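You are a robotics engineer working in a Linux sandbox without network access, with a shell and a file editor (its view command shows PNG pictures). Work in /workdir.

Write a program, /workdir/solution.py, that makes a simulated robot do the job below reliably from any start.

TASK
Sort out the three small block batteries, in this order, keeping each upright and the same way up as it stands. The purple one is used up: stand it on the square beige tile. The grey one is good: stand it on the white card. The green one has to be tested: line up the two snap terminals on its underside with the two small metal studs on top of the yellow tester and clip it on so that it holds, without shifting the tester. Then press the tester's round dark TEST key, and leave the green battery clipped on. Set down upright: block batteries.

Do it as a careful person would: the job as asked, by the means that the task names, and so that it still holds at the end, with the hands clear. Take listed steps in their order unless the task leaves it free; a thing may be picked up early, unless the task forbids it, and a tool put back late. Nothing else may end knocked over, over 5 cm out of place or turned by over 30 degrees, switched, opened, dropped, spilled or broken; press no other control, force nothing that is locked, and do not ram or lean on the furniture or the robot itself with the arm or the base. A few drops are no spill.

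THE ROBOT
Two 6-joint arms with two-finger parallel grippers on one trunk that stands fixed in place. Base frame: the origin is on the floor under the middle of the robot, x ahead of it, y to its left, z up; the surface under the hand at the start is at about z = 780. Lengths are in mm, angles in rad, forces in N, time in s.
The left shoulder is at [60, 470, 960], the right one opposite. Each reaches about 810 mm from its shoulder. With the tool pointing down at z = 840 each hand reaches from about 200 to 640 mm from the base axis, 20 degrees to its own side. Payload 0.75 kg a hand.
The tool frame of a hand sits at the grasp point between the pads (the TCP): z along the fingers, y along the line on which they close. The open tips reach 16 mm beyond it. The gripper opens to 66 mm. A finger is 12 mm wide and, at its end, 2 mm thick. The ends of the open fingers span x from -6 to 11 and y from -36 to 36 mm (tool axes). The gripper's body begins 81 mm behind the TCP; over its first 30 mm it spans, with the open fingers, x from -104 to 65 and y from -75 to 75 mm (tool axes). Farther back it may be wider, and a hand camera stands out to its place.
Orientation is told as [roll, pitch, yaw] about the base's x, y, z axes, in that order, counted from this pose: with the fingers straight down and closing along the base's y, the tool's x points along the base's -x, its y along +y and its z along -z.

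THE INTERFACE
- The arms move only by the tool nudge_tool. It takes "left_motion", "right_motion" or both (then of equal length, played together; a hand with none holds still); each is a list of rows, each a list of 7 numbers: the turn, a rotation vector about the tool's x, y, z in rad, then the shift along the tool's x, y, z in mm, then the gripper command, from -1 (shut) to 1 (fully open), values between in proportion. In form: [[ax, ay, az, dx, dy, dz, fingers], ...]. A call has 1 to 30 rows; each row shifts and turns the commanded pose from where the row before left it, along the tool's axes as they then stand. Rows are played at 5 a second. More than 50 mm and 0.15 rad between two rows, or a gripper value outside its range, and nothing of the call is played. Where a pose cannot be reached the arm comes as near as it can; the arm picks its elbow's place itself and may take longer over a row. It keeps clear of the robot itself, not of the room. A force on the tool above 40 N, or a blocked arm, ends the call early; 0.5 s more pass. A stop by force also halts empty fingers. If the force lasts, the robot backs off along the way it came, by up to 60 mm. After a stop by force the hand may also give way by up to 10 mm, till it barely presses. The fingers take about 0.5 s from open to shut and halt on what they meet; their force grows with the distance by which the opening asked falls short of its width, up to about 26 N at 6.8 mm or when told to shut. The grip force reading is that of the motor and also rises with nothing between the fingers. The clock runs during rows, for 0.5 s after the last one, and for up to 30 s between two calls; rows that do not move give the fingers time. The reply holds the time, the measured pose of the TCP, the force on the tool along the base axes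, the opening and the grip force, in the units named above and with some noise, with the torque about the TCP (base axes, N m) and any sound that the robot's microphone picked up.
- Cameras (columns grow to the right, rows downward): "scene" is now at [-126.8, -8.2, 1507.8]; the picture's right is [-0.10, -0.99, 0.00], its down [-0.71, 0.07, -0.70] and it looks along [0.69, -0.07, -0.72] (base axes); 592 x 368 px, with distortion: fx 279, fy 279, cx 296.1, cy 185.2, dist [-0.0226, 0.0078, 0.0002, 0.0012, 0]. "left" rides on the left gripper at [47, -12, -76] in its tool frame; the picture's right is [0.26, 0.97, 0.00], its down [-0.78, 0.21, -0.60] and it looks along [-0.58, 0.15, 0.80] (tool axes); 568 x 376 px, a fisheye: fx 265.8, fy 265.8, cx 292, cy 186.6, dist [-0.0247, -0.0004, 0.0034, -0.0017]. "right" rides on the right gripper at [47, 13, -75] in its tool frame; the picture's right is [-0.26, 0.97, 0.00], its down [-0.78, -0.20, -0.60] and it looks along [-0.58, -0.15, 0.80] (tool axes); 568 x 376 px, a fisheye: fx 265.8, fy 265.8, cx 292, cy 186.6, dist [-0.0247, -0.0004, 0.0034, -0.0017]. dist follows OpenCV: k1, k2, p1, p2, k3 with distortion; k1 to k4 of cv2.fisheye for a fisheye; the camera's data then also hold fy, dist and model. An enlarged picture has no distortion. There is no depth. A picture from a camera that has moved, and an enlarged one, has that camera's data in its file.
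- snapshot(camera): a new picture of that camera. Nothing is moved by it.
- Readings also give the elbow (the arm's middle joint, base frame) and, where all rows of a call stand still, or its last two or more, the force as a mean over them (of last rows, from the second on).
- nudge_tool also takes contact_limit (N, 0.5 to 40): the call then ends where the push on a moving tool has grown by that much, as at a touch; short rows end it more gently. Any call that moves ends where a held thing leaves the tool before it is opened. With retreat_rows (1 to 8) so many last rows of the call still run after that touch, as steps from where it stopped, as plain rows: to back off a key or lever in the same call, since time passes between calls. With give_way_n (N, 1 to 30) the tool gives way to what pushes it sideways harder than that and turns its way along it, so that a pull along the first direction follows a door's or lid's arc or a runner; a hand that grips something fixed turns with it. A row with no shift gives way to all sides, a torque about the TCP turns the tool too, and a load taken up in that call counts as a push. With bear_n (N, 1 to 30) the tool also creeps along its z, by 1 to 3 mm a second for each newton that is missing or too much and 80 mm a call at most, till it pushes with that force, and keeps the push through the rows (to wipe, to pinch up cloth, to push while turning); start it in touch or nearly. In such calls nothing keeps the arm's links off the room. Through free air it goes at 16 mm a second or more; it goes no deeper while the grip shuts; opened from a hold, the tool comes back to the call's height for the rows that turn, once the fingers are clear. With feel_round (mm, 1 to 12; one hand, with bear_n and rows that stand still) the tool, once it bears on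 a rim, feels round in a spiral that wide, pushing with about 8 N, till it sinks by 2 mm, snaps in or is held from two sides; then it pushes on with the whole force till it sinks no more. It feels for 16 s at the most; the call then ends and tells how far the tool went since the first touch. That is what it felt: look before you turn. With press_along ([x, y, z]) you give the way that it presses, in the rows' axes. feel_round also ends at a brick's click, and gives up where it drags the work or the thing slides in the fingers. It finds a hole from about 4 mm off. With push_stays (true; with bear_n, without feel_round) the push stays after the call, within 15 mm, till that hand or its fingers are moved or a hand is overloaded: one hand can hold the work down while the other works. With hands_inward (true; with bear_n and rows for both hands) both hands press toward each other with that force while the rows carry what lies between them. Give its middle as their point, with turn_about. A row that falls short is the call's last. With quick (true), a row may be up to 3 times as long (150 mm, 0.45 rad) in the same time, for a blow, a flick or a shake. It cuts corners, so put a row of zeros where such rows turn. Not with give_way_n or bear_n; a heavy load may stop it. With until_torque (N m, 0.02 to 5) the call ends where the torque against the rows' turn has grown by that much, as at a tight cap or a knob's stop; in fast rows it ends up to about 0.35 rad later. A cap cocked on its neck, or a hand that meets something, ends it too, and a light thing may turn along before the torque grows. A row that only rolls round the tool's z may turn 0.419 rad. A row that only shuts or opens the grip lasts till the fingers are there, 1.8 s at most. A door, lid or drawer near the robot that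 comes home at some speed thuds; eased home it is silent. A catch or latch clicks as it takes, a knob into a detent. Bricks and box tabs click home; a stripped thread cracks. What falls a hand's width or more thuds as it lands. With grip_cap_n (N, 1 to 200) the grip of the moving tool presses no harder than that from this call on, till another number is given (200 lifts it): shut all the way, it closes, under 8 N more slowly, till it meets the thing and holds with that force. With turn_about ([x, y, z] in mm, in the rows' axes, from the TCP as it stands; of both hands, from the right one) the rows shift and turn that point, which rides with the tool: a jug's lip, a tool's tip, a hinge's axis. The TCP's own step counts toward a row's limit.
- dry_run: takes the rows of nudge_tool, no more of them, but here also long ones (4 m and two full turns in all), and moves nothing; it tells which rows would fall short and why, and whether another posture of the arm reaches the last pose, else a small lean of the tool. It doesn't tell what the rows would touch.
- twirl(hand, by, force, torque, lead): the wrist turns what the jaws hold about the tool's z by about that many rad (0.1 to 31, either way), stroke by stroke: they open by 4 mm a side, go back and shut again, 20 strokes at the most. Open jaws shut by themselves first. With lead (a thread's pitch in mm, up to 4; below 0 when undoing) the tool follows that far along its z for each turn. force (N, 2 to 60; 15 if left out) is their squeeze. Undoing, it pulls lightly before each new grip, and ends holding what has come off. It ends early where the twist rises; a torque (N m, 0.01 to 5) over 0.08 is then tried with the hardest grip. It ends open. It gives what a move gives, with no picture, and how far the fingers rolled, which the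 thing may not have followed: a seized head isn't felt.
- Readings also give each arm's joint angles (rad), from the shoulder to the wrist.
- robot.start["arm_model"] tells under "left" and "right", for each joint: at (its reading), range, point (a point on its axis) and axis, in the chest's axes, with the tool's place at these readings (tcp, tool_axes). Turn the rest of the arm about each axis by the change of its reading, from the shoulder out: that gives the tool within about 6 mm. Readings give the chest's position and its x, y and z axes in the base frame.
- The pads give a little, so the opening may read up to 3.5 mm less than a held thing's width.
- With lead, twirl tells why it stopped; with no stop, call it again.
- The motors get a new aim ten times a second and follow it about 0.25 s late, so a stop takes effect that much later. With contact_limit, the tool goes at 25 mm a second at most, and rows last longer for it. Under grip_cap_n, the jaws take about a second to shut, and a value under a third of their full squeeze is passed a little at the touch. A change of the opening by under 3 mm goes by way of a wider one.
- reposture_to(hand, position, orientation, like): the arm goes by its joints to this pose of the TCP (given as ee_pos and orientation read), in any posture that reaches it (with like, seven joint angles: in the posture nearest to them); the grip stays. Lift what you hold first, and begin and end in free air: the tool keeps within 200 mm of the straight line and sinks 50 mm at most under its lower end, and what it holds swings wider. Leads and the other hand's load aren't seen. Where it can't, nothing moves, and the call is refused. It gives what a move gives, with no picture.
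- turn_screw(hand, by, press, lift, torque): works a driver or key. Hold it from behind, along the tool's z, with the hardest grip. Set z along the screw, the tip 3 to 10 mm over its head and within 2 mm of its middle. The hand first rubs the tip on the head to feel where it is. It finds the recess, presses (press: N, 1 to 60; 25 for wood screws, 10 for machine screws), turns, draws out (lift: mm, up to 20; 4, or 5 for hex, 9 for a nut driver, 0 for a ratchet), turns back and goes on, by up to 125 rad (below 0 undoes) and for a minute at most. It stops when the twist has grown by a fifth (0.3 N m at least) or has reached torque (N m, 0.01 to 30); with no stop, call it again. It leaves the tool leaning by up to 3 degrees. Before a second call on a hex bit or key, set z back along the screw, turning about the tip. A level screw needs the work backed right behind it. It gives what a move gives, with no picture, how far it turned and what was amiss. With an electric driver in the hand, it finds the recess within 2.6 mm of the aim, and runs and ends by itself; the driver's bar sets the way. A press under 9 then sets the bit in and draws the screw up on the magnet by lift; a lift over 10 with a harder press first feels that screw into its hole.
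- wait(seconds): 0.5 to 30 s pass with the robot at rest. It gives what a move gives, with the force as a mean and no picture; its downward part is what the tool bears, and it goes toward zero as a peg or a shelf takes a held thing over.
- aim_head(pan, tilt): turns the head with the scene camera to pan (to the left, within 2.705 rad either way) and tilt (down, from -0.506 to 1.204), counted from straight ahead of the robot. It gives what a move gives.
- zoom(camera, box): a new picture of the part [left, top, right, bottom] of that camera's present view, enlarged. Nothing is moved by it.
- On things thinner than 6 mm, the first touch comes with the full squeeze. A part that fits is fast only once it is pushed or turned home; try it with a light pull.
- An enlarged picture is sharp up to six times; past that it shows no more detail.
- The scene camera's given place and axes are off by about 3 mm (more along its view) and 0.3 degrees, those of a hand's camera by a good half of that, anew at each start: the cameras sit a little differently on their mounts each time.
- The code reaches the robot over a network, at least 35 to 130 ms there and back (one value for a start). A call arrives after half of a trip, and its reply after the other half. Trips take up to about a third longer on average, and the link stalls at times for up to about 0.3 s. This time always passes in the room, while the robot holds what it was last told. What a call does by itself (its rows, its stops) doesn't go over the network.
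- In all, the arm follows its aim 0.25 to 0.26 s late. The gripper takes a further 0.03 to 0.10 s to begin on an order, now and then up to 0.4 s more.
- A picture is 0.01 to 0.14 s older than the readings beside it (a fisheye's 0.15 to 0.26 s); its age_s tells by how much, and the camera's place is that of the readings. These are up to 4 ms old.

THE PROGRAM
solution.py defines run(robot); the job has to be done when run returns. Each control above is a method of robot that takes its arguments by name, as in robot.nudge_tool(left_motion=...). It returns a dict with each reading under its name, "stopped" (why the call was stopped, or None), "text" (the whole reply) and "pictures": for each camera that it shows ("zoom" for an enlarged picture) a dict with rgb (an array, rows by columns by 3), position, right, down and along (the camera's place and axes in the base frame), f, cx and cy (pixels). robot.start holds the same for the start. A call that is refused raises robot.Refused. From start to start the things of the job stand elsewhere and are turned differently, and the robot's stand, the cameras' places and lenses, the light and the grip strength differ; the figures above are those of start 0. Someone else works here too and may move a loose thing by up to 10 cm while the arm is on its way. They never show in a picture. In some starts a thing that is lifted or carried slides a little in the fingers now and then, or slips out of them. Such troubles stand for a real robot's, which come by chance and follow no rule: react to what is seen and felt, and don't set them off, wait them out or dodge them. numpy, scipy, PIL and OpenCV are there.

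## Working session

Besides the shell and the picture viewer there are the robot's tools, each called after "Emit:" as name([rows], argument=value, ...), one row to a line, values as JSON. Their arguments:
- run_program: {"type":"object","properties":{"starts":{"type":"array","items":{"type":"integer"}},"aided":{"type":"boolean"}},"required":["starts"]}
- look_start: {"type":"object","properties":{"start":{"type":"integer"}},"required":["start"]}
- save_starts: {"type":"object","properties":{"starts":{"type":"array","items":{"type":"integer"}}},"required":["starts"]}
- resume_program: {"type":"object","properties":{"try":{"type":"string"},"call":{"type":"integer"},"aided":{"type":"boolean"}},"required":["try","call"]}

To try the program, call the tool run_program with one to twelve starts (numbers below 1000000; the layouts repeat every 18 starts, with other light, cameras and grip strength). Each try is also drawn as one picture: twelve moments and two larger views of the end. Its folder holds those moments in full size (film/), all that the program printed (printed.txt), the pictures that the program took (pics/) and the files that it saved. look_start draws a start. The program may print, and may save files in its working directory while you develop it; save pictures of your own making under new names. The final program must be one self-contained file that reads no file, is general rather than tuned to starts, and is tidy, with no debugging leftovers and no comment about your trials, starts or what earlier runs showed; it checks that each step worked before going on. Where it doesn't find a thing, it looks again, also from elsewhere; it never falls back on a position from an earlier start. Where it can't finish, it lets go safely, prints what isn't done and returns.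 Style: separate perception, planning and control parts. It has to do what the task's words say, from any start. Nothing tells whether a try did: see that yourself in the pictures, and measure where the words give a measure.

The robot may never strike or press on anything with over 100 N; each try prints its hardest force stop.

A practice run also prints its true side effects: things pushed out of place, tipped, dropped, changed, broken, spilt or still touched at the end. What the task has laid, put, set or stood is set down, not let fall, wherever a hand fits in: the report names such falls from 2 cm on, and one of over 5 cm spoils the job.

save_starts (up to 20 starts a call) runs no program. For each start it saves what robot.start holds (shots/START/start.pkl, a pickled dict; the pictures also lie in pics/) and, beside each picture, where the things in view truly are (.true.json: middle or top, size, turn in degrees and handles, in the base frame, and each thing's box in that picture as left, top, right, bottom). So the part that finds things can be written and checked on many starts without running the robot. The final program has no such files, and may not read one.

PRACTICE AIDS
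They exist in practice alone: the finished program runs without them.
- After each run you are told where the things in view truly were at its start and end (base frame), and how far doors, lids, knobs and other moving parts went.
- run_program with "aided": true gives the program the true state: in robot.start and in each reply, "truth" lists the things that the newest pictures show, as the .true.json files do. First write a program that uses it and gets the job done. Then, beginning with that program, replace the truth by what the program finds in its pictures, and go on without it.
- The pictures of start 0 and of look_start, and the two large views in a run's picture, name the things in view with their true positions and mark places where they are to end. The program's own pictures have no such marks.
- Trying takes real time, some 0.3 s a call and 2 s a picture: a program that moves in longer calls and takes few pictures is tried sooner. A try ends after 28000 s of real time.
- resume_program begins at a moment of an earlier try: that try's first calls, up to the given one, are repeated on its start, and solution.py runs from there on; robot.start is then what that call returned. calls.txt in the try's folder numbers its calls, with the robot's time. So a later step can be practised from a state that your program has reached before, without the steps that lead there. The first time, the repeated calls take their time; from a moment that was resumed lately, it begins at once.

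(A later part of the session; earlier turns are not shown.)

Emit:
run_program(starts=[21,22,23,24,25,26,27,28,29,30,31,32], aided=true)

```text
start 21: the program ran to its end; ended at 215 s after 202 calls; force stops 0; side effects: none; picture: runs/014_start21/film.png
truly, at the start (base frame, mm): purple block battery middle [375.0, 145.0, 803.0], turned -111.0 degrees; ceramic tile middle [384.0, 284.0, 784.0], turned 149.0 degrees; grey block battery middle [382.0, -340.0, 803.0], turned -178.0 degrees; job card middle [297.0, -378.0, 780.0], turned 8.0 degrees; fuse and battery tester middle [284.0, 22.0, 795.0], turned 15.0 degrees; test key middle [300.0, 49.0, 806.0], slid to -0.0 (shut 0.0, open 2.0); green block battery middle [410.0, -160.0, 803.0], turned 180.0 degrees; spare 2 A fuse middle [510.0, -155.0, 783.0], turned 144.0 degrees; relay board middle [580.0, -240.0, 788.0], turned 166.0 degrees; sleeved mains lead middle [638.0, -445.0, 826.0]; cord cover plate middle [622.0, -467.0, 818.0], turned 164.0 degrees; mains connector middle [653.0, -418.0, 808.0], turned 180.0 degrees; sleeved earth link middle [551.0, 63.0, 783.0], turned -161.0 degrees; fitted fuse middle [690.0, -412.0, 808.0], turned 180.0 degrees; tuner board middle [570.0, 146.0, 786.0], turned 180.0 degrees; board holder jaw middle [720.0, -179.0, 822.0], slid to -0.0 (shut 0.0, open 22.0)
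truly, at the end (base frame, mm): purple block battery middle [385.0, 283.0, 811.0], turned -120.0 degrees; ceramic tile middle [384.0, 284.0, 784.0], turned 149.0 degrees; grey block battery middle [296.0, -378.0, 804.0], turned -160.0 degrees; job card middle [297.0, -378.0, 780.0], turned 8.0 degrees; fuse and battery tester middle [284.0, 21.0, 795.0], turned 15.0 degrees; test key middle [300.0, 48.0, 806.0], slid to -0.0 (shut 0.0, open 2.0); bass speaker box middle [560.0, -638.0, 814.0], turned 180.0 degrees; button board middle [580.0, 630.0, 786.0], turned -163.0 degrees; cord cover plate middle [622.0, -467.0, 818.0], turned 164.0 degrees; paste spreader middle [550.0, 430.0, 784.0], turned 156.0 degrees; thermal paste tin middle [515.0, 345.0, 789.0], turned 180.0 degrees; ink pad middle [640.0, 730.0, 785.0], turned -167.0 degrees; backlight strip middle [655.0, 380.0, 787.0], turned 180.0 degrees; flux brush middle [355.0, -990.0, 786.0], turned 180.0 degrees; spare heat sink middle [530.0, 260.0, 791.0], turned -90.0 degrees
truly, parts that move: test key slides from 0 (shut) to 2 (open) mm: -0 at the start, -0 to 1.5 on the way, -0 at the end; board holder jaw slides from 0 (shut) to 22 (open) mm: -0 at the start, -0 to -0 on the way, -0 at the end
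 slid [121] [-2.2  0.2 14.1  0.1 10.6 -0.1]
  clip [154] [ 0.4  0.9 -0.5  0.2 -0.3  0.1] 0.0 heard: snap
  key [191] [ 0.3 -0.9 -8.2 -0.8 -0.2 -0. ] None heard: click
The job is done.

start 22: the program ran to its end; ended at 221 s after 201 calls; force stops 0; side effects: none; picture: runs/014_start22/film.png
truly, at the start (base frame, mm): purple block battery middle [509.0, 91.0, 803.0], turned -70.0 degrees; ceramic tile middle [467.0, 300.0, 784.0], turned 39.0 degrees; grey block battery middle [441.0, -228.0, 803.0], turned -83.0 degrees; job card middle [377.0, -375.0, 780.0], turned -114.0 degrees; fuse and battery tester middle [462.0, -25.0, 795.0], turned -36.0 degrees; green block battery middle [510.0, -160.0, 803.0], turned 180.0 degrees; button board middle [680.0, 630.0, 786.0], turned -163.0 degrees; ink pad middle [740.0, 730.0, 785.0], turned -167.0 degrees; paste spreader middle [650.0, 430.0, 784.0], turned 156.0 degrees; relay board middle [680.0, -240.0, 788.0], turned 166.0 degrees
truly, at the end (base frame, mm): purple block battery middle [469.0, 301.0, 811.0], turned -40.0 degrees; ceramic tile middle [467.0, 300.0, 784.0], turned 39.0 degrees; grey block battery middle [376.0, -374.0, 804.0], turned -80.0 degrees; job card middle [377.0, -375.0, 780.0], turned -114.0 degrees; fuse and battery tester middle [462.0, -25.0, 795.0], turned -36.0 degrees; test key middle [493.0, -20.0, 806.0], slid to -0.0 (shut 0.0, open 2.0); bass speaker box middle [660.0, -638.0, 814.0], turned 180.0 degrees; button board middle [680.0, 630.0, 786.0], turned -163.0 degrees; paste spreader middle [650.0, 430.0, 784.0], turned 156.0 degrees; thermal paste tin middle [615.0, 345.0, 789.0], turned 180.0 degrees; cord cover plate middle [722.0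, -467.0, 818.0], turned 164.0 degrees
truly, parts that move: test key slides from 0 (shut) to 2 (open) mm: -0 at the start, -0 to 1.5 on the way, -0 at the end; board holder jaw slides from 0 (shut) to 22 (open) mm: -0 at the start, -0 to -0 on the way, -0 at the end
  clip [160] [ 1.3  0.5 -1.   0.4  0.3 -0.2] 0.0 heard: snap
  key [190] [ 1.4  0.8 -0.7  0.4 -0.3 -0.3] None heard: click
The job is done.

start 23: the program ran to its end; ended at 206 s after 193 calls; force stops 0; side effects: none; picture: runs/014_start23/film.png
truly, at the start (base frame, mm): purple block battery middle [508.0, 115.0, 803.0], turned -24.0 degrees; ceramic tile middle [386.0, 183.0, 784.0], turned -53.0 degrees; grey block battery middle [439.0, -210.0, 803.0], turned 57.0 degrees; job card middle [370.0, -380.0, 780.0], turned -148.0 degrees; fuse and battery tester middle [553.0, -98.0, 795.0], turned 41.0 degrees; green block battery middle [510.0, -210.0, 803.0], turned 180.0 degrees; spare heat sink middle [630.0, 210.0, 791.0], turned -90.0 degrees; sleeved earth link middle [651.0, 13.0, 783.0], turned -161.0 degrees; thermal paste tin middle [615.0, 295.0, 789.0], turned 180.0 degrees; spare 5 A fuse middle [650.0, -205.0, 783.0], turned -160.0 degrees; tuner board middle [670.0, 96.0, 786.0], turned 180.0 degrees; relay board middle [680.0, -290.0, 788.0], turned 166.0 degrees
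truly, at the end (base frame, mm): purple block battery middle [386.0, 182.0, 811.0], turned -40.0 degrees; ceramic tile middle [386.0, 183.0, 784.0], turned -53.0 degrees; grey block battery middle [370.0, -380.0, 804.0], turned 20.0 degrees; job card middle [370.0, -380.0, 780.0], turned -148.0 degrees; fuse and battery tester middle [553.0, -98.0, 795.0], turned 41.0 degrees; test key middle [555.0, -67.0, 806.0], slid to -0.0 (shut 0.0, open 2.0); bass speaker box middle [660.0, -688.0, 814.0], turned 180.0 degrees; button board middle [680.0, 580.0, 786.0], turned -163.0 degrees; cord cover plate middle [722.0, -517.0, 818.0], turned 164.0 degrees; paste spreader middle [650.0, 380.0, 784.0], turned 156.0 degrees
truly, parts that move: test key slides from 0 (shut) to 2 (open) mm: -0 at the start, -0 to 1.5 on the way, -0 at the end; board holder jaw slides from 0 (shut) to 22 (open) mm: -0 at the start, -0 to -0 on the way, -0 at the end
  clip [150] [ 1.1  0.3 -0.2  0.3 -0.3 -0.1] 0.0 heard: snap
  key [182] [ 0.5 -0.5 -1.3  0.1 -0.5 -0.3] None heard: click
The job is done.

start 24: the program ran to its end; ended at 214 s after 200 calls; force stops 0; side effects: none; picture: runs/014_start24/film.png
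truly, at the start (base frame, mm): purple block battery middle [375.0, 64.0, 803.0], turned -120.0 degrees; ceramic tile middle [397.0, 236.0, 784.0], turned 65.0 degrees; grey block battery middle [482.0, -347.0, 803.0], turned -13.0 degrees; job card middle [320.0, -322.0, 780.0], turned 77.0 degrees; fuse and battery tester middle [396.0, -115.0, 795.0], turned 12.0 degrees; test key middle [413.0, -89.0, 806.0], slid to -0.0 (shut 0.0, open 2.0); green block battery middle [460.0, -210.0, 803.0], turned 180.0 degrees; spare heat sink middle [580.0, 210.0, 791.0], turned -90.0 degrees; sleeved earth link middle [601.0, 13.0, 783.0], turned -161.0 degrees; tuner board middle [620.0, 96.0, 786.0], turned 180.0 degrees; thermal paste tin middle [565.0, 295.0, 789.0], turned 180.0 degrees; relay board middle [630.0, -290.0, 788.0], turned 166.0 degrees; cord cover plate middle [672.0, -517.0, 818.0], turned 164.0 degrees; mains connector middle [703.0, -468.0, 808.0], turned 180.0 degrees; solder reel middle [694.0, -10.0, 813.0], turned 180.0 degrees; bass speaker box middle [610.0, -688.0, 814.0], turned 180.0 degrees
truly, at the end (base frame, mm): purple block battery middle [397.0, 235.0, 811.0], turned -119.0 degrees; ceramic tile middle [397.0, 236.0, 784.0], turned 65.0 degrees; grey block battery middle [319.0, -321.0, 804.0], turned -59.0 degrees; job card middle [320.0, -322.0, 780.0], turned 77.0 degrees; fuse and battery tester middle [395.0, -116.0, 795.0], turned 12.0 degrees; test key middle [412.0, -90.0, 806.0], slid to -0.0 (shut 0.0, open 2.0); bass speaker box middle [610.0, -688.0, 814.0], turned 180.0 degrees; button board middle [630.0, 580.0, 786.0], turned -163.0 degrees; cord cover plate middle [672.0, -517.0, 818.0], turned 164.0 degrees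; paste spreader middle [600.0, 380.0, 784.0], turned 156.0 degrees; ink pad middle [690.0, 680.0, 785.0], turned -167.0 degrees; thermal paste tin middle [565.0, 295.0, 789.0], turned 180.0 degrees
truly, parts that move: test key slides from 0 (shut) to 2 (open) mm: -0 at the start, -0 to 1.5 on the way, -0 at the end; board holder jaw slides from 0 (shut) to 22 (open) mm: -0 at the start, -0 to -0 on the way, -0 at the end
  clip [156] [-1.1 -1.1 -0.4 -0.1 -0.1 -0.3] 0.0 heard: snap
  key [189] [ 0.1  0.5 -4.7  0.3 -0.5  0.3] None heard: click
The job is done.

start 25: the program ran to its end; ended at 221 s after 202 calls; force stops 0; side effects: none; picture: runs/014_start25/film.png
truly, at the start (base frame, mm): purple block battery middle [397.0, 72.0, 803.0], turned 141.0 degrees; ceramic tile middle [468.0, 245.0, 784.0], turned 170.0 degrees; grey block battery middle [549.0, -184.0, 803.0], turned -116.0 degrees; job card middle [468.0, -457.0, 780.0], turned 123.0 degrees; fuse and battery tester middle [462.0, -37.0, 795.0], turned -32.0 degrees; test key middle [492.0, -30.0, 806.0], slid to -0.0 (shut 0.0, open 2.0); green block battery middle [510.0, -210.0, 803.0], turned 180.0 degrees; sleeved earth link middle [651.0, 13.0, 783.0], turned -161.0 degrees; spare heat sink middle [630.0, 210.0, 791.0], turned -90.0 degrees; tuner board middle [670.0, 96.0, 786.0], turned 180.0 degrees; thermal paste tin middle [615.0, 295.0, 789.0], turned 180.0 degrees
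truly, at the end (base frame, mm): purple block battery middle [468.0, 244.0, 811.0], turned 140.0 degrees; ceramic tile middle [468.0, 245.0, 784.0], turned 170.0 degrees; grey block battery middle [468.0, -458.0, 804.0], turned -161.0 degrees; job card middle [468.0, -457.0, 780.0], turned 123.0 degrees; fuse and battery tester middle [462.0, -37.0, 795.0], turned -32.0 degrees; test key middle [492.0, -30.0, 806.0], slid to -0.0 (shut 0.0, open 2.0); bass speaker box middle [660.0, -688.0, 814.0], turned 180.0 degrees; button board middle [680.0, 580.0, 786.0], turned -163.0 degrees; cord cover plate middle [722.0, -517.0, 818.0], turned 164.0 degrees
truly, parts that move: test key slides from 0 (shut) to 2 (open) mm: -0 at the start, -0 to 1.5 on the way, -0 at the end; board holder jaw slides from 0 (shut) to 22 (open) mm: -0 at the start, -0 to -0 on the way, -0 at the end
  clip [159] [ 0.8  0.5 -0.3  0.4 -0.5  0.3] 0.0 heard: snap
  key [191] [ 0.4  0.4 -0.8  0.3 -0.3 -0.1] None heard: click
The job is done.

start 26: the program ran to its end; ended at 210 s after 201 calls; force stops 0; side effects: none; picture: runs/014_start26/film.png
truly, at the start (base frame, mm): purple block battery middle [470.0, 43.0, 803.0], turned -139.0 degrees; ceramic tile middle [455.0, 253.0, 784.0], turned -9.0 degrees; grey block battery middle [484.0, -301.0, 803.0], turned 36.0 degrees; job card middle [394.0, -314.0, 780.0], turned -43.0 degrees; fuse and battery tester middle [411.0, -88.0, 795.0], turned 103.0 degrees; test key middle [384.0, -72.0, 806.0], slid to -0.0 (shut 0.0, open 2.0); green block battery middle [510.0, -210.0, 803.0], turned 180.0 degrees; spare 2 A fuse middle [610.0, -205.0, 783.0], turned 144.0 degrees; spare 5 A fuse middle [650.0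, -205.0, 783.0], turned -160.0 degrees; spare heat sink middle [630.0, 210.0, 791.0], turned -90.0 degrees; sleeved earth link middle [651.0, 13.0, 783.0], turned -161.0 degrees; relay board middle [680.0, -290.0, 788.0], turned 166.0 degrees; tuner board middle [670.0, 96.0, 786.0], turned 180.0 degrees; thermal paste tin middle [615.0, 295.0, 789.0], turned 180.0 degrees
truly, at the end (base frame, mm): purple block battery middle [456.0, 253.0, 811.0], turned -120.0 degrees; ceramic tile middle [455.0, 253.0, 784.0], turned -9.0 degrees; grey block battery middle [393.0, -314.0, 804.0], turned 40.0 degrees; job card middle [394.0, -314.0, 780.0], turned -43.0 degrees; fuse and battery tester middle [411.0, -88.0, 795.0], turned 104.0 degrees; test key middle [384.0, -72.0, 806.0], slid to -0.0 (shut 0.0, open 2.0); bass speaker box middle [660.0, -688.0, 814.0], turned 180.0 degrees; button board middle [680.0, 580.0, 786.0], turned -163.0 degrees; cord cover plate middle [722.0, -517.0, 818.0], turned 164.0 degrees; paste spreader middle [650.0, 380.0, 784.0], turned 156.0 degrees
truly, parts that move: test key slides from 0 (shut) to 2 (open) mm: -0 at the start, -0 to 1.5 on the way, -0 at the end; board holder jaw slides from 0 (shut) to 22 (open) mm: -0 at the start, -0 to -0 on the way, -0 at the end
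 miss [25] [-1.6  0.3 -1.2 -0.4 -0.3  0.1]
  clip [155] [ 0.2  0.2 -1.3  0.3 -0.2  0. ] 0.0 heard: snap
  key [190] [ 0.2  0.1 -6.8  0.6 -0.4 -0.5] None heard: click
The job is done.

start 27: the program ran to its end; ended at 221 s after 199 calls; force stops 0; side effects: none; picture: runs/014_start27/film.png
truly, at the start (base frame, mm): purple block battery middle [502.0, 93.0, 803.0], turned -107.0 degrees; ceramic tile middle [348.0, 135.0, 784.0], turned 164.0 degrees; grey block battery middle [436.0, -382.0, 803.0], turned 84.0 degrees; job card middle [291.0, -432.0, 780.0], turned -21.0 degrees; fuse and battery tester middle [444.0, -54.0, 795.0], turned -50.0 degrees; test key middle [475.0, -56.0, 806.0], slid to -0.0 (shut 0.0, open 2.0); button board middle [630.0, 580.0, 786.0], turned -163.0 degrees; green block battery middle [460.0, -210.0, 803.0], turned -180.0 degrees; ink pad middle [690.0, 680.0, 785.0], turned -167.0 degrees; paste spreader middle [600.0, 380.0, 784.0], turned 156.0 degrees; relay board middle [630.0, -290.0, 788.0], turned 166.0 degrees; cord cover plate middle [672.0, -516.0, 818.0], turned 164.0 degrees; thermal paste tin middle [565.0, 295.0, 789.0], turned -180.0 degrees; spare capacitor middle [610.0, 981.0, 872.0], turned 171.0 degrees; mains connector middle [704.0, -468.0, 808.0], turned 180.0 degrees
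truly, at the end (base frame, mm): purple block battery middle [349.0, 135.0, 811.0], turned -140.0 degrees; ceramic tile middle [348.0, 135.0, 784.0], turned 164.0 degrees; grey block battery middle [290.0, -432.0, 804.0], turned 99.0 degrees; job card middle [291.0, -432.0, 780.0], turned -21.0 degrees; fuse and battery tester middle [444.0, -54.0, 795.0], turned -50.0 degrees; test key middle [475.0, -56.0, 806.0], slid to -0.0 (shut 0.0, open 2.0); bass speaker box middle [610.0, -688.0, 814.0], turned 180.0 degrees; button board middle [630.0, 580.0, 786.0], turned -163.0 degrees; cord cover plate middle [672.0, -516.0, 818.0], turned 164.0 degrees; paste spreader middle [600.0, 380.0, 784.0], turned 156.0 degrees; ink pad middle [690.0, 680.0, 785.0], turned -167.0 degrees; sleeved mains lead middle [688.0, -495.0, 826.0]; thermal paste tin middle [565.0, 295.0, 789.0], turned -180.0 degrees; mains connector middle [704.0, -468.0, 808.0], turned 180.0 degrees
truly, parts that move: test key slides from 0 (shut) to 2 (open) mm: -0 at the start, -0 to 1.5 on the way, -0 at the end; board holder jaw slides from 0 (shut) to 22 (open) mm: -0 at the start, -0 to -0 on the way, -0 at the end
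  clip [156] [ 0.9 -0.  -0.9  0.6 -0.4 -0. ] 0.0 heard: snap
  key [188] [ 1.4  1.3 -0.7  0.2 -0.2  0.2] None heard: click
The job is done.

start 28: the program ran to its end; ended at 214 s after 192 calls; force stops 0; side effects: none; picture: runs/014_start28/film.png
truly, at the start (base frame, mm): purple block battery middle [290.0, 60.0, 803.0], turned 169.0 degrees; ceramic tile middle [339.0, 257.0, 784.0], turned -23.0 degrees; grey block battery middle [451.0, -336.0, 803.0], turned 84.0 degrees; job card middle [359.0, -342.0, 780.0], turned -64.0 degrees; fuse and battery tester middle [421.0, -31.0, 795.0], turned 51.0 degrees; test key middle [418.0, 0.0, 806.0], slid to -0.0 (shut 0.0, open 2.0); green block battery middle [410.0, -210.0, 803.0], turned 180.0 degrees; spare 2 A fuse middle [510.0, -205.0, 783.0], turned 144.0 degrees; spare 5 A fuse middle [550.0, -205.0, 783.0], turned -160.0 degrees; relay board middle [580.0, -290.0, 788.0], turned 166.0 degrees; sleeved earth link middle [551.0, 13.0, 783.0], turned -161.0 degrees; spare heat sink middle [530.0, 210.0, 791.0], turned -90.0 degrees; tuner board middle [570.0, 96.0, 786.0], turned 180.0 degrees; brass wool pot middle [660.0, -100.0, 800.0], turned 180.0 degrees; thermal paste tin middle [515.0, 295.0, 789.0], turned 180.0 degrees; board holder jaw middle [720.0, -229.0, 822.0], slid to -0.0 (shut 0.0, open 22.0)
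truly, at the end (base frame, mm): purple block battery middle [339.0, 256.0, 811.0], turned -140.0 degrees; ceramic tile middle [339.0, 257.0, 784.0], turned -23.0 degrees; grey block battery middle [357.0, -341.0, 804.0], turned 100.0 degrees; job card middle [359.0, -342.0, 780.0], turned -64.0 degrees; fuse and battery tester middle [420.0, -32.0, 795.0], turned 51.0 degrees; test key middle [417.0, -1.0, 806.0], slid to -0.0 (shut 0.0, open 2.0); bass speaker box middle [560.0, -688.0, 814.0], turned 180.0 degrees; cord cover plate middle [622.0, -517.0, 818.0], turned 164.0 degrees; button board middle [580.0, 580.0, 786.0], turned -163.0 degrees; paste spreader middle [550.0, 380.0, 784.0], turned 156.0 degrees; mains connector middle [653.0, -468.0, 808.0], turned 180.0 degrees; ink pad middle [640.0, 680.0, 785.0], turned -167.0 degrees; thermal paste tin middle [515.0, 295.0, 789.0], turned 180.0 degrees; relay board middle [580.0, -290.0, 788.0], turned 166.0 degrees
truly, parts that move: test key slides from 0 (shut) to 2 (open) mm: -0 at the start, -0 to 1.5 on the way, -0 at the end; board holder jaw slides from 0 (shut) to 22 (open) mm: -0 at the start, -0 to -0 on the way, -0 at the end
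  clip [150] [-0.3 -0.2 -0.8  0.1  0.1 -0.1] 0.0 heard: snap
  key [181] [-0.7  0.4 -1.2 -0.1 -0.1 -0.3] None heard: click
The job is done.

start 29: the program ran to its end; ended at 230 s after 203 calls; force stops 0; side effects: none; picture: runs/014_start29/film.png
truly, at the start (base frame, mm): purple block battery middle [417.0, 172.0, 803.0], turned 9.0 degrees; ceramic tile middle [399.0, 269.0, 784.0], turned 122.0 degrees; grey block battery middle [476.0, -214.0, 803.0], turned 33.0 degrees; job card middle [308.0, -254.0, 780.0], turned 103.0 degrees; fuse and battery tester middle [358.0, -20.0, 795.0], turned 73.0 degrees; test key middle [343.0, 7.0, 806.0], slid to -0.0 (shut 0.0, open 2.0); green block battery middle [460.0, -160.0, 803.0], turned 180.0 degrees; spare 2 A fuse middle [560.0, -155.0, 783.0], turned 144.0 degrees; spare 5 A fuse middle [600.0, -155.0, 783.0], turned -160.0 degrees; relay board middle [630.0, -240.0, 788.0], turned 166.0 degrees; spare heat sink middle [580.0, 260.0, 791.0], turned -90.0 degrees; sleeved earth link middle [601.0, 63.0, 783.0], turned -161.0 degrees; tuner board middle [620.0, 146.0, 786.0], turned 180.0 degrees; thermal paste tin middle [565.0, 345.0, 789.0], turned 180.0 degrees; brass wool pot middle [710.0, -50.0, 800.0], turned 180.0 degrees
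truly, at the end (base frame, mm): purple block battery middle [400.0, 269.0, 811.0], turned 41.0 degrees; ceramic tile middle [399.0, 269.0, 784.0], turned 122.0 degrees; grey block battery middle [307.0, -254.0, 804.0], turned 120.0 degrees; job card middle [308.0, -254.0, 780.0], turned 103.0 degrees; fuse and battery tester middle [358.0, -20.0, 795.0], turned 73.0 degrees; test key middle [344.0, 7.0, 806.0], slid to -0.0 (shut 0.0, open 2.0); bass speaker box middle [610.0, -638.0, 814.0], turned 180.0 degrees; button board middle [630.0, 630.0, 786.0], turned -163.0 degrees; paste spreader middle [600.0, 430.0, 784.0], turned 156.0 degrees; thermal paste tin middle [565.0, 345.0, 789.0], turned 180.0 degrees; cord cover plate middle [672.0, -467.0, 818.0], turned 164.0 degrees; ink pad middle [690.0, 730.0, 785.0], turned -167.0 degrees; flux brush middle [405.0, -990.0, 786.0], turned 180.0 degrees
truly, parts that move: test key slides from 0 (shut) to 2 (open) mm: -0 at the start, -0 to 1.5 on the way, -0 at the end; board holder jaw slides from 0 (shut) to 22 (open) mm: -0 at the start, -0 to -0 on the way, -0 at the end
  clip [159] [ 0.3 -0.5 -0.9 -0.1 -0.2 -0.1] 0.0 heard: snap
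  key [192] [-0.   0.4 -6.4 -0.7 -0.1  0.2] None heard: click
The job is done.

start 30: the program ran to its end; ended at 214 s after 202 calls; force stops 0; side effects: none; picture: runs/014_start30/film.png
truly, at the start (base frame, mm): purple block battery middle [442.0, 225.0, 803.0], turned 70.0 degrees; ceramic tile middle [338.0, 298.0, 784.0], turned 67.0 degrees; grey block battery middle [423.0, -254.0, 803.0], turned -102.0 degrees; job card middle [352.0, -345.0, 780.0], turned 132.0 degrees; fuse and battery tester middle [370.0, 25.0, 795.0], turned 86.0 degrees; test key middle [349.0, 48.0, 806.0], slid to -0.0 (shut 0.0, open 2.0); green block battery middle [460.0, -160.0, 803.0], turned -180.0 degrees; spare heat sink middle [580.0, 260.0, 791.0], turned -90.0 degrees; sleeved earth link middle [601.0, 63.0, 783.0], turned -161.0 degrees; tuner board middle [620.0, 146.0, 786.0], turned -180.0 degrees; thermal paste tin middle [565.0, 345.0, 789.0], turned -180.0 degrees
truly, at the end (base frame, mm): purple block battery middle [339.0, 297.0, 811.0], turned 60.0 degrees; ceramic tile middle [338.0, 298.0, 784.0], turned 67.0 degrees; grey block battery middle [351.0, -345.0, 804.0], turned -80.0 degrees; job card middle [352.0, -345.0, 780.0], turned 132.0 degrees; fuse and battery tester middle [370.0, 25.0, 795.0], turned 86.0 degrees; test key middle [350.0, 48.0, 806.0], slid to -0.0 (shut 0.0, open 2.0); bass speaker box middle [610.0, -638.0, 814.0], turned 180.0 degrees; speaker lead plug middle [554.0, -843.0, 810.0], turned 180.0 degrees; button board middle [630.0, 630.0, 786.0], turned -163.0 degrees; cord cover plate middle [672.0, -466.0, 818.0], turned 164.0 degrees; paste spreader middle [600.0, 430.0, 784.0], turned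 156.0 degrees; thermal paste tin middle [565.0, 345.0, 789.0], turned -180.0 degrees; mains connector middle [704.0, -418.0, 808.0], turned 180.0 degrees
truly, parts that move: test key slides from 0 (shut) to 2 (open) mm: -0 at the start, -0 to 1.5 on the way, -0 at the end; board holder jaw slides from 0 (shut) to 22 (open) mm: -0 at the start, -0 to -0 on the way, -0 at the end
  clip [159] [ 0.9  0.6 -0.3  0.2  0.3 -0.1] 0.0 heard: snap
  key [191] [ 0.2  0.1 -2.2 -0.3 -0.8  0.1] None heard: click
The job is done.

start 31: the program ran to its end; ended at 211 s after 198 calls; force stops 0; side effects: none; picture: runs/014_start31/film.png
truly, at the start (base frame, mm): purple block battery middle [498.0, 119.0, 803.0], turned 56.0 degrees; ceramic tile middle [348.0, 208.0, 784.0], turned -81.0 degrees; grey block battery middle [508.0, -167.0, 803.0], turned 60.0 degrees; job card middle [423.0, -290.0, 780.0], turned 17.0 degrees; fuse and battery tester middle [379.0, -89.0, 795.0], turned -113.0 degrees; test key middle [391.0, -118.0, 806.0], slid to -0.0 (shut 0.0, open 2.0); green block battery middle [460.0, -210.0, 803.0], turned 180.0 degrees; spare 2 A fuse middle [560.0, -205.0, 783.0], turned 144.0 degrees; spare heat sink middle [580.0, 210.0, 791.0], turned -90.0 degrees; sleeved earth link middle [601.0, 13.0, 783.0], turned -161.0 degrees; tuner board middle [620.0, 96.0, 786.0], turned 180.0 degrees; spare 5 A fuse middle [600.0, -205.0, 783.0], turned -160.0 degrees; thermal paste tin middle [565.0, 295.0, 789.0], turned 180.0 degrees; relay board middle [630.0, -290.0, 788.0], turned 166.0 degrees; solder reel middle [694.0, -10.0, 813.0], turned 180.0 degrees; brass wool pot middle [710.0, -100.0, 800.0], turned 180.0 degrees
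truly, at the end (base frame, mm): purple block battery middle [349.0, 207.0, 811.0], turned 60.0 degrees; ceramic tile middle [348.0, 208.0, 784.0], turned -81.0 degrees; grey block battery middle [422.0, -290.0, 804.0], turned 40.0 degrees; job card middle [423.0, -290.0, 780.0], turned 17.0 degrees; fuse and battery tester middle [379.0, -89.0, 795.0], turned -113.0 degrees; test key middle [391.0, -118.0, 806.0], slid to -0.0 (shut 0.0, open 2.0); bass speaker box middle [610.0, -688.0, 814.0], turned 180.0 degrees; button board middle [630.0, 580.0, 786.0], turned -163.0 degrees; cord cover plate middle [672.0, -517.0, 818.0], turned 164.0 degrees; paste spreader middle [600.0, 380.0, 784.0], turned 156.0 degrees; ink pad middle [690.0, 680.0, 785.0], turned -167.0 degrees; thermal paste tin middle [565.0, 295.0, 789.0], turned 180.0 degrees; mains connector middle [703.0, -468.0, 808.0], turned 180.0 degrees
truly, parts that move: test key slides from 0 (shut) to 2 (open) mm: -0 at the start, -0 to 1.5 on the way, -0 at the end; board holder jaw slides from 0 (shut) to 22 (open) mm: -0 at the start, -0 to -0 on the way, -0 at the end
  clip [156] [ 0.6  0.5 -0.7  0.6 -0.5 -0.3] 0.0 heard: snap
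  key [187] [-0.2 -0.5 -0.3  0.1 -0.3 -0.2] None heard: click
The job is done.

start 32: the program ran to its end; ended at 216 s after 189 calls; force stops 0; side effects: none; picture: runs/014_start32/film.png
truly, at the start (base frame, mm): purple block battery middle [393.0, 78.0, 803.0], turned 19.0 degrees; ceramic tile middle [409.0, 221.0, 784.0], turned 55.0 degrees; grey block battery middle [462.0, -199.0, 803.0], turned 85.0 degrees; job card middle [454.0, -284.0, 780.0], turned 42.0 degrees; fuse and battery tester middle [472.0, -38.0, 795.0], turned -58.0 degrees; test key middle [502.0, -45.0, 806.0], slid to -0.0 (shut 0.0, open 2.0); green block battery middle [460.0, -160.0, 803.0], turned 180.0 degrees; sleeved earth link middle [601.0, 63.0, 783.0], turned -161.0 degrees; spare heat sink middle [580.0, 260.0, 791.0], turned -90.0 degrees; tuner board middle [620.0, 146.0, 786.0], turned 180.0 degrees; relay board middle [630.0, -240.0, 788.0], turned 166.0 degrees; thermal paste tin middle [565.0, 345.0, 789.0], turned 180.0 degrees; solder reel middle [694.0, 40.0, 813.0], turned 180.0 degrees
truly, at the end (base frame, mm): purple block battery middle [410.0, 220.0, 811.0], turned 40.0 degrees; ceramic tile middle [409.0, 221.0, 784.0], turned 55.0 degrees; grey block battery middle [455.0, -285.0, 804.0], turned 40.0 degrees; job card middle [454.0, -284.0, 780.0], turned 42.0 degrees; fuse and battery tester middle [472.0, -38.0, 795.0], turned -58.0 degrees; test key middle [502.0, -45.0, 806.0], slid to -0.0 (shut 0.0, open 2.0); bass speaker box middle [610.0, -638.0, 814.0], turned 180.0 degrees; button board middle [630.0, 630.0, 786.0], turned -163.0 degrees; paste spreader middle [600.0, 430.0, 784.0], turned 156.0 degrees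; cord cover plate middle [672.0, -467.0, 818.0], turned 164.0 degrees; thermal paste tin middle [565.0, 345.0, 789.0], turned 180.0 degrees; ink pad middle [690.0, 730.0, 785.0], turned -167.0 degrees; flux brush middle [405.0, -990.0, 786.0], turned 180.0 degrees
truly, parts that move: test key slides from 0 (shut) to 2 (open) mm: -0 at the start, -0 to 1.5 on the way, -0 at the end; board holder jaw slides from 0 (shut) to 22 (open) mm: -0 at the start, -0 to -0 on the way, -0 at the end
  clip [148] [ 0.1 -0.1 -0.2  0.6 -0.2  0.2] 0.0 heard: snap
  key [178] [ 0.1  0.2 -0.5  0.6 -0.3 -0.3] None heard: click
The job is done.
```

```bash
cd /workdir; ls; wc -l src/*.py solution.py; cat build.sh
```

```text
__pycache__
an1.py
an2.py
an3.py
an4.py
an5.py
an6.py
base.py
build.sh
cal.py
fing.py
j1.py
kin.py
lib.py
mont.py
ov.py
pics
reach.py
rel.py
res.py
runs
shots
show.py
showg.py
showm.py
slides.py
solution.py
src
src_v1
start0
t1.py
t2.py
t3.py
t4.py
t5.py
t6.py
t7.py
t8.py
tr.py
util.py
    91 src/a_geom.py
    95 src/b_picture.py
   122 src/c_shapes.py
   171 src/d_fit.py
    56 src/dev_collect.py
    77 src/dev_exp1.py
    11 src/dev_exp2.py
    36 src/dev_log.py
    31 src/e_hand.py
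    87 src/f_find.py
   115 src/g_eyes.py
    68 src/k_kin.py
   145 src/l_plan.py
   181 src/p_arm.py
   289 src/t_job.py
  1431 solution.py
  3006 total
#!/bin/bash
cd /workdir; cat src/[a-z]_*.py $(for x in "$@"; do echo src/dev_$x.py; done) > solution.py; python3 -m py_compile solution.py
```

```bash
cd /workdir; cat src/t_job.py
```

```text
# ======================================================================================
# The job
# ======================================================================================

ATTEMPTS = 6
TRAVEL_HEIGHT = 925.0
STRETCH = 6                     # poses of a carry between two looks at the hold


@dataclass
class Step:
    text: str
    needs: tuple
    is_done: Callable
    act: Callable


class Job:
    def __init__(self, robot):
        self.refused = robot.Refused
        self.eyes = Eyes(robot)
        self.arms = [Arm(robot, "left"), Arm(robot, "right")]
        self.world = {}             # the poses of the things that have been found
        self.grasp = None
        self.failures = 0           # of the step at hand
        self.clipped = False
        self.tested = False

    def run(self):
        """Does the steps in their order, and returns those that are not done."""
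        steps = [Step("stand the purple battery on the tile", (PURPLE, TILE),
                      lambda: self.stands_on(PURPLE, TILE), lambda: self.stand_on(PURPLE, TILE)),
                 Step("stand the grey battery on the card", (GREY, CARD),
                      lambda: self.stands_on(GREY, CARD), lambda: self.stand_on(GREY, CARD)),
                 Step("clip the green battery onto the tester", (GREEN, TESTER), self.is_clipped, self.clip_on),
                 Step("press the TEST key", (TESTER,), lambda: self.tested, self.press_key)]
        tries = [0] * len(steps)
        while True:
            self.guarded(self.look_round)
            undone = [step for step in steps if not step.is_done()]
            if not undone or tries[steps.index(undone[0])] == ATTEMPTS:
                return [step.text for step in undone]
            step = undone[0]
            self.failures = tries[steps.index(step)]
            tries[steps.index(step)] += 1
            if not self.guarded(self.attempt, step):
                for arm in self.arms:
                    self.let_go(arm)

    def guarded(self, action, *arguments):
        """Runs the action, and tells whether it went through."""
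        try:
            action(*arguments)
        except (Trouble, self.refused) as trouble:
            print(f"Trouble: {trouble}.")
            return False
        return True

    def attempt(self, step):
        for shape in step.needs:
            if shape not in self.world:
                self.look_for(shape)
        if not step.is_done():
            step.act()

    # ---- Looking ----

    def look_round(self):
        for arm in self.arms:
            self.park(arm)
        self.eyes.face_table()
        self.world = self.eyes.survey(self.world)
        LOG("world", world={s.name: p for s, p in self.world.items()})

    def look_for(self, shape):
        """Looks for a missing thing with the head turned, and then from above with the hands' cameras."""
        for pan in (0.35, -0.35):
            self.eyes.face_table(pan)
            self.world = self.eyes.search([shape], Eyes.BENCH, self.world)
            if shape in self.world:
                return
        for arm, rows in zip(self.arms, ((300.0, 80.0), (-100.0, -340.0))):
            for y, x in product(rows, (300.0, 440.0)):
                arm.opening = FULL_GAP
                arm.travel([tool_pose([x, y, 1030.0], [0.0, 0.0, 0.0])])
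                arm.rest()
                self.world = self.eyes.search([shape], [[x + 50, y, TABLE] + CUBE * [130, 170, 0]], self.world, arm)
                if shape in self.world:
                    break
            self.park(arm)
            if shape in self.world:
                return
        raise Trouble(f"the {shape.name} is not found")

    def others(self, shape):
        return {other: pose for other, pose in self.world.items() if other is not shape}

    def sight(self, arm, shape, reach=22.0, doubt=12.0):
        """Finds the hand's true place by a thing that its camera sees, and returns that thing's pose in its frame."""
        arm.rest()
        pose, reach = self.world[shape], reach * (1 + 0.25 * self.failures)
        in_front = [arm.pose @ self.grasp.held] if arm.holds else []
        in_front += [self.world[GREEN]] if shape is TESTER and self.clipped and GREEN in self.world else []
        seen = self.eyes.from_hand(arm, shape, pose, reach, doubt, in_front)
        if seen is None or flat_distance((arm.pose @ seen)[:3, 3], pose[:3, 3]) > reach:
            raise Trouble(f"the {shape.name} is not where it was")
        arm.locate(pose @ inverse(seen))
        LOG("look", arm=arm, shape=shape, error=arm.error.copy(), seen=seen, held=self.grasp.held if arm.holds else None)
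        return seen

    def check_hold(self, arm):
        """Looks at the held battery, and tells whether it has slid."""
        grasp, before = self.grasp, self.grasp.held
        arm.rest()
        if not arm.holds:
            raise Trouble(f"the {grasp.battery.name} has slipped out")
        seen = self.eyes.in_hand(arm, grasp.battery, before)
        LOG("held", held=seen, before=before, shape=grasp.battery)
        grasp.held = before if seen is None else seen
        return np.linalg.norm(difference(before, grasp.held) * MISS_WEIGHTS) > 3.0

    def stands_on(self, battery, plate):
        return (battery in self.world and plate in self.world
                and covers(plate, self.world[plate], self.world[battery][:3, 3], 16.0))

    def is_clipped(self):
        """Whether the green battery has snapped on and has not been seen elsewhere since."""
        if self.clipped and GREEN in self.world and TESTER in self.world:
            self.clipped = flat_distance(self.world[GREEN][:3, 3], transform(self.world[TESTER], SOCKET)) < 15.0
        return self.clipped

    # ---- Moving ----

    def rise(self, arm):
        if arm.pose[2, 3] < TRAVEL_HEIGHT - 15:
            arm.travel([shifted(arm.pose, UP * (TRAVEL_HEIGHT - arm.pose[2, 3]))], step=14.0)

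    def park(self, arm):
        place = tool_pose([330.0, np.sign(arm.kin.shoulder[1]) * 600.0, 1000.0], [0.0, 0.0, 0.0])
        if flat_distance(arm.pose[:3, 3], place[:3, 3]) > 40:
            self.rise(arm)
            arm.travel([place])

    def approach(self, arm, tool):
        """Comes down from above to hover over a tool pose."""
        arm.travel([shifted(tool, UP * max(TRAVEL_HEIGHT - tool[2, 3], HOVER + 20)), shifted(tool, UP * HOVER)])

    def pick(self, battery, goals):
        """Takes the battery with the hand and the grasp that best suit one of these goals."""
        pose = self.world[battery]
        (cost, grasp), arm = min(((plan_grasp(arm.kin, battery, pose, goals, self.others(battery)), arm)
                                  for arm in self.arms), key=lambda option: option[0][0])
        if cost > IMPOSSIBLE:
            raise Trouble(f"no hand can take the {battery.name} to its place")
        tool = pose @ inverse(grasp.held)
        over = make_pose(tool[:3, :3], [*tool[:2, 3], battery.corners(pose)[:, 2].max() + TIP + 10.0])
        LOG("grasp", shape=battery, side=arm.side, angles=arm.kin.angles(tool), width=grasp.width, gap=grasp.gap, cost=cost, z=tool[2, 3] - pose[2, 3])
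        self.grasp, arm.opening = grasp, grasp.gap
        self.approach(arm, shifted(tool, UP * 5))
        self.sight(arm, battery)
        arm.move(over, tolerance=2.5)
        self.sight(arm, battery, 8.0, 3.0)
        arm.move(over, tolerance=2.5)
        arm.move(tool, step=9.0, tolerance=2.0)
        grasp.held = squared(self.sight(arm, battery, 8.0, 3.0))
        arm.open_to(0.0)
        if abs(arm.gap + 1.0 - grasp.width) > 3.0:
            arm.open_to(grasp.gap)
            raise Trouble(f"the fingers did not shut squarely on the {battery.name}")
        seen = self.eyes.from_hand(arm, battery, arm.pose @ grasp.held, 5.0, 2.0)
        grasp.held = grasp.held if seen is None else seen
        return arm

    def carry(self, arm, goals, stand_off=0.0, careful=True):
        """Carries the battery to over the best of these goals, or so far (mm) beyond it as the hand points.

        It looks at the hold on the way, and plans anew when the battery has slid.
        """
        grasp, others, way = self.grasp, self.others(self.grasp.battery), None
        for _ in range(30):
            if way is None:
                cost, grasp.goal = plan_setting(arm.kin, arm.pose, grasp.held, grasp.width + 14, goals, others)
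                far = flat_distance(arm.pose[:3, 3], grasp.goal[:3, 3]) > 70
                if careful and (cost > 1.5 * IMPOSSIBLE or grasp.is_slight and far):
                    raise Trouble(f"the {grasp.battery.name} has slid too far in the fingers")
                way = plan_carry(arm.kin, arm.pose, grasp.held, self.beyond(arm, stand_off), others)
                arm.move(way.pop(0), step=8.0, tolerance=5.0)
            else:
                arm.travel(way[:STRETCH], step=15.0)
                del way[:STRETCH]
            if self.check_hold(arm):
                way = None
            elif not way:
                return
        raise Trouble(f"the {grasp.battery.name} does not hold still in the fingers")

    def beyond(self, arm, distance):
        """The held battery's goal, shifted away from the hand's camera, which then has it in view."""
        heading = arm.kin.angles(self.grasp.goal @ inverse(self.grasp.held))[2]
        return shifted(self.grasp.goal, turn(UP * heading) @ [distance, 0.0, 0.0])

    def hold_over(self, arm, pose, height, tolerance):
        """Brings the held battery to this height over a pose, making up for any slide."""
        for _ in range(3):
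            arm.move(shifted(pose, UP * height) @ inverse(self.grasp.held), tolerance=tolerance)
            if not self.check_hold(arm):
                return

    def set_down(self, arm):
        grasp = self.grasp
        self.hold_over(arm, grasp.goal, 10.0, 4.0)
        if not arm.press(grasp.goal @ inverse(grasp.held), 4.0, 14.0):
            raise Trouble(f"the {grasp.battery.name} meets nothing to stand on")
        self.release(arm)

    def release(self, arm):
        self.world[self.grasp.battery] = self.grasp.goal
        arm.ease()
        arm.open_to(self.grasp.gap)
        self.rise(arm)

    def let_go(self, arm):
        """Stands a battery that is still held at a free place nearby."""
        for _ in range(3):
            if arm.holds:
                self.guarded(self.put_aside, arm)
        if arm.holds:
            self.guarded(arm.press, shifted(arm.pose, UP * (TABLE - arm.pose[2, 3])), 4.0, 0.0)
            self.guarded(self.release, arm)
        arm.gripping, arm.error = False, np.zeros(6)

    def put_aside(self, arm):
        grasp = self.grasp
        self.world = {**self.world, **self.eyes.survey(self.others(grasp.battery))}
        position = (arm.pose @ grasp.held)[:3, 3]
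        self.carry(arm, goals_aside(position, grasp.origin, self.others(grasp.battery)), careful=False)
        self.set_down(arm)

    # ---- The steps ----

    def stand_on(self, battery, plate):
        goals = goals_on(plate, self.world[plate])
        arm = self.pick(battery, goals)
        self.carry(arm, goals)
        self.sight(arm, plate)
        self.set_down(arm)

    def clip_on(self):
        goals = goals_on_tester(self.world[TESTER])
        arm = self.pick(GREEN, goals)
        self.carry(arm, goals, stand_off=20.0)
        grasp = self.grasp
        self.sight(arm, TESTER)
        arm.move(shifted(self.beyond(arm, 20.0), UP * 18) @ inverse(grasp.held), tolerance=4.0)
        self.sight(arm, TESTER, 8.0, 4.0)
        for _ in range(3):
            self.hold_over(arm, grasp.goal, 10.0, 2.0)
            self.sight(arm, TESTER, 5.0, 0.7)
            arm.press(grasp.goal @ inverse(grasp.held), 12.0, 8.0, "snap")
            LOG("clip", off=difference(grasp.goal, arm.pose @ grasp.held), pushing=arm.pushing, heard=arm.heard)
            if "snap" in arm.heard:
                self.clipped, self.tested = True, False
                arm.push(4.0)
                self.release(arm)
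                return
            arm.ease()
        raise Trouble("the green battery does not snap on")

    def press_key(self):
        key = transform(self.world[TESTER], KEY)
        others = {**self.others(TESTER), GREEN: goals_on_tester(self.world[TESTER])[0]}
        (_, tool), arm = min(((plan_press(arm.kin, key, others), arm) for arm in self.arms),
                             key=lambda option: option[0][0] + (not option[1].error.any()))
        arm.opening = 0.0
        self.approach(arm, tool)
        self.sight(arm, TESTER)
        arm.move(shifted(tool, UP * 12), step=12.0, tolerance=2.0)
        self.sight(arm, TESTER, 8.0, 2.0)
        arm.press(tool, 6.0, 12.0)
        self.tested = "click" in arm.heard
        LOG("key", off=difference(tool, arm.pose), heard=arm.heard)
        arm.ease()
        self.rise(arm)


def run(robot):
    undone = Job(robot).run()
    print("Not done: " + "; ".join(undone) + "." if undone else "The job is done.")
```

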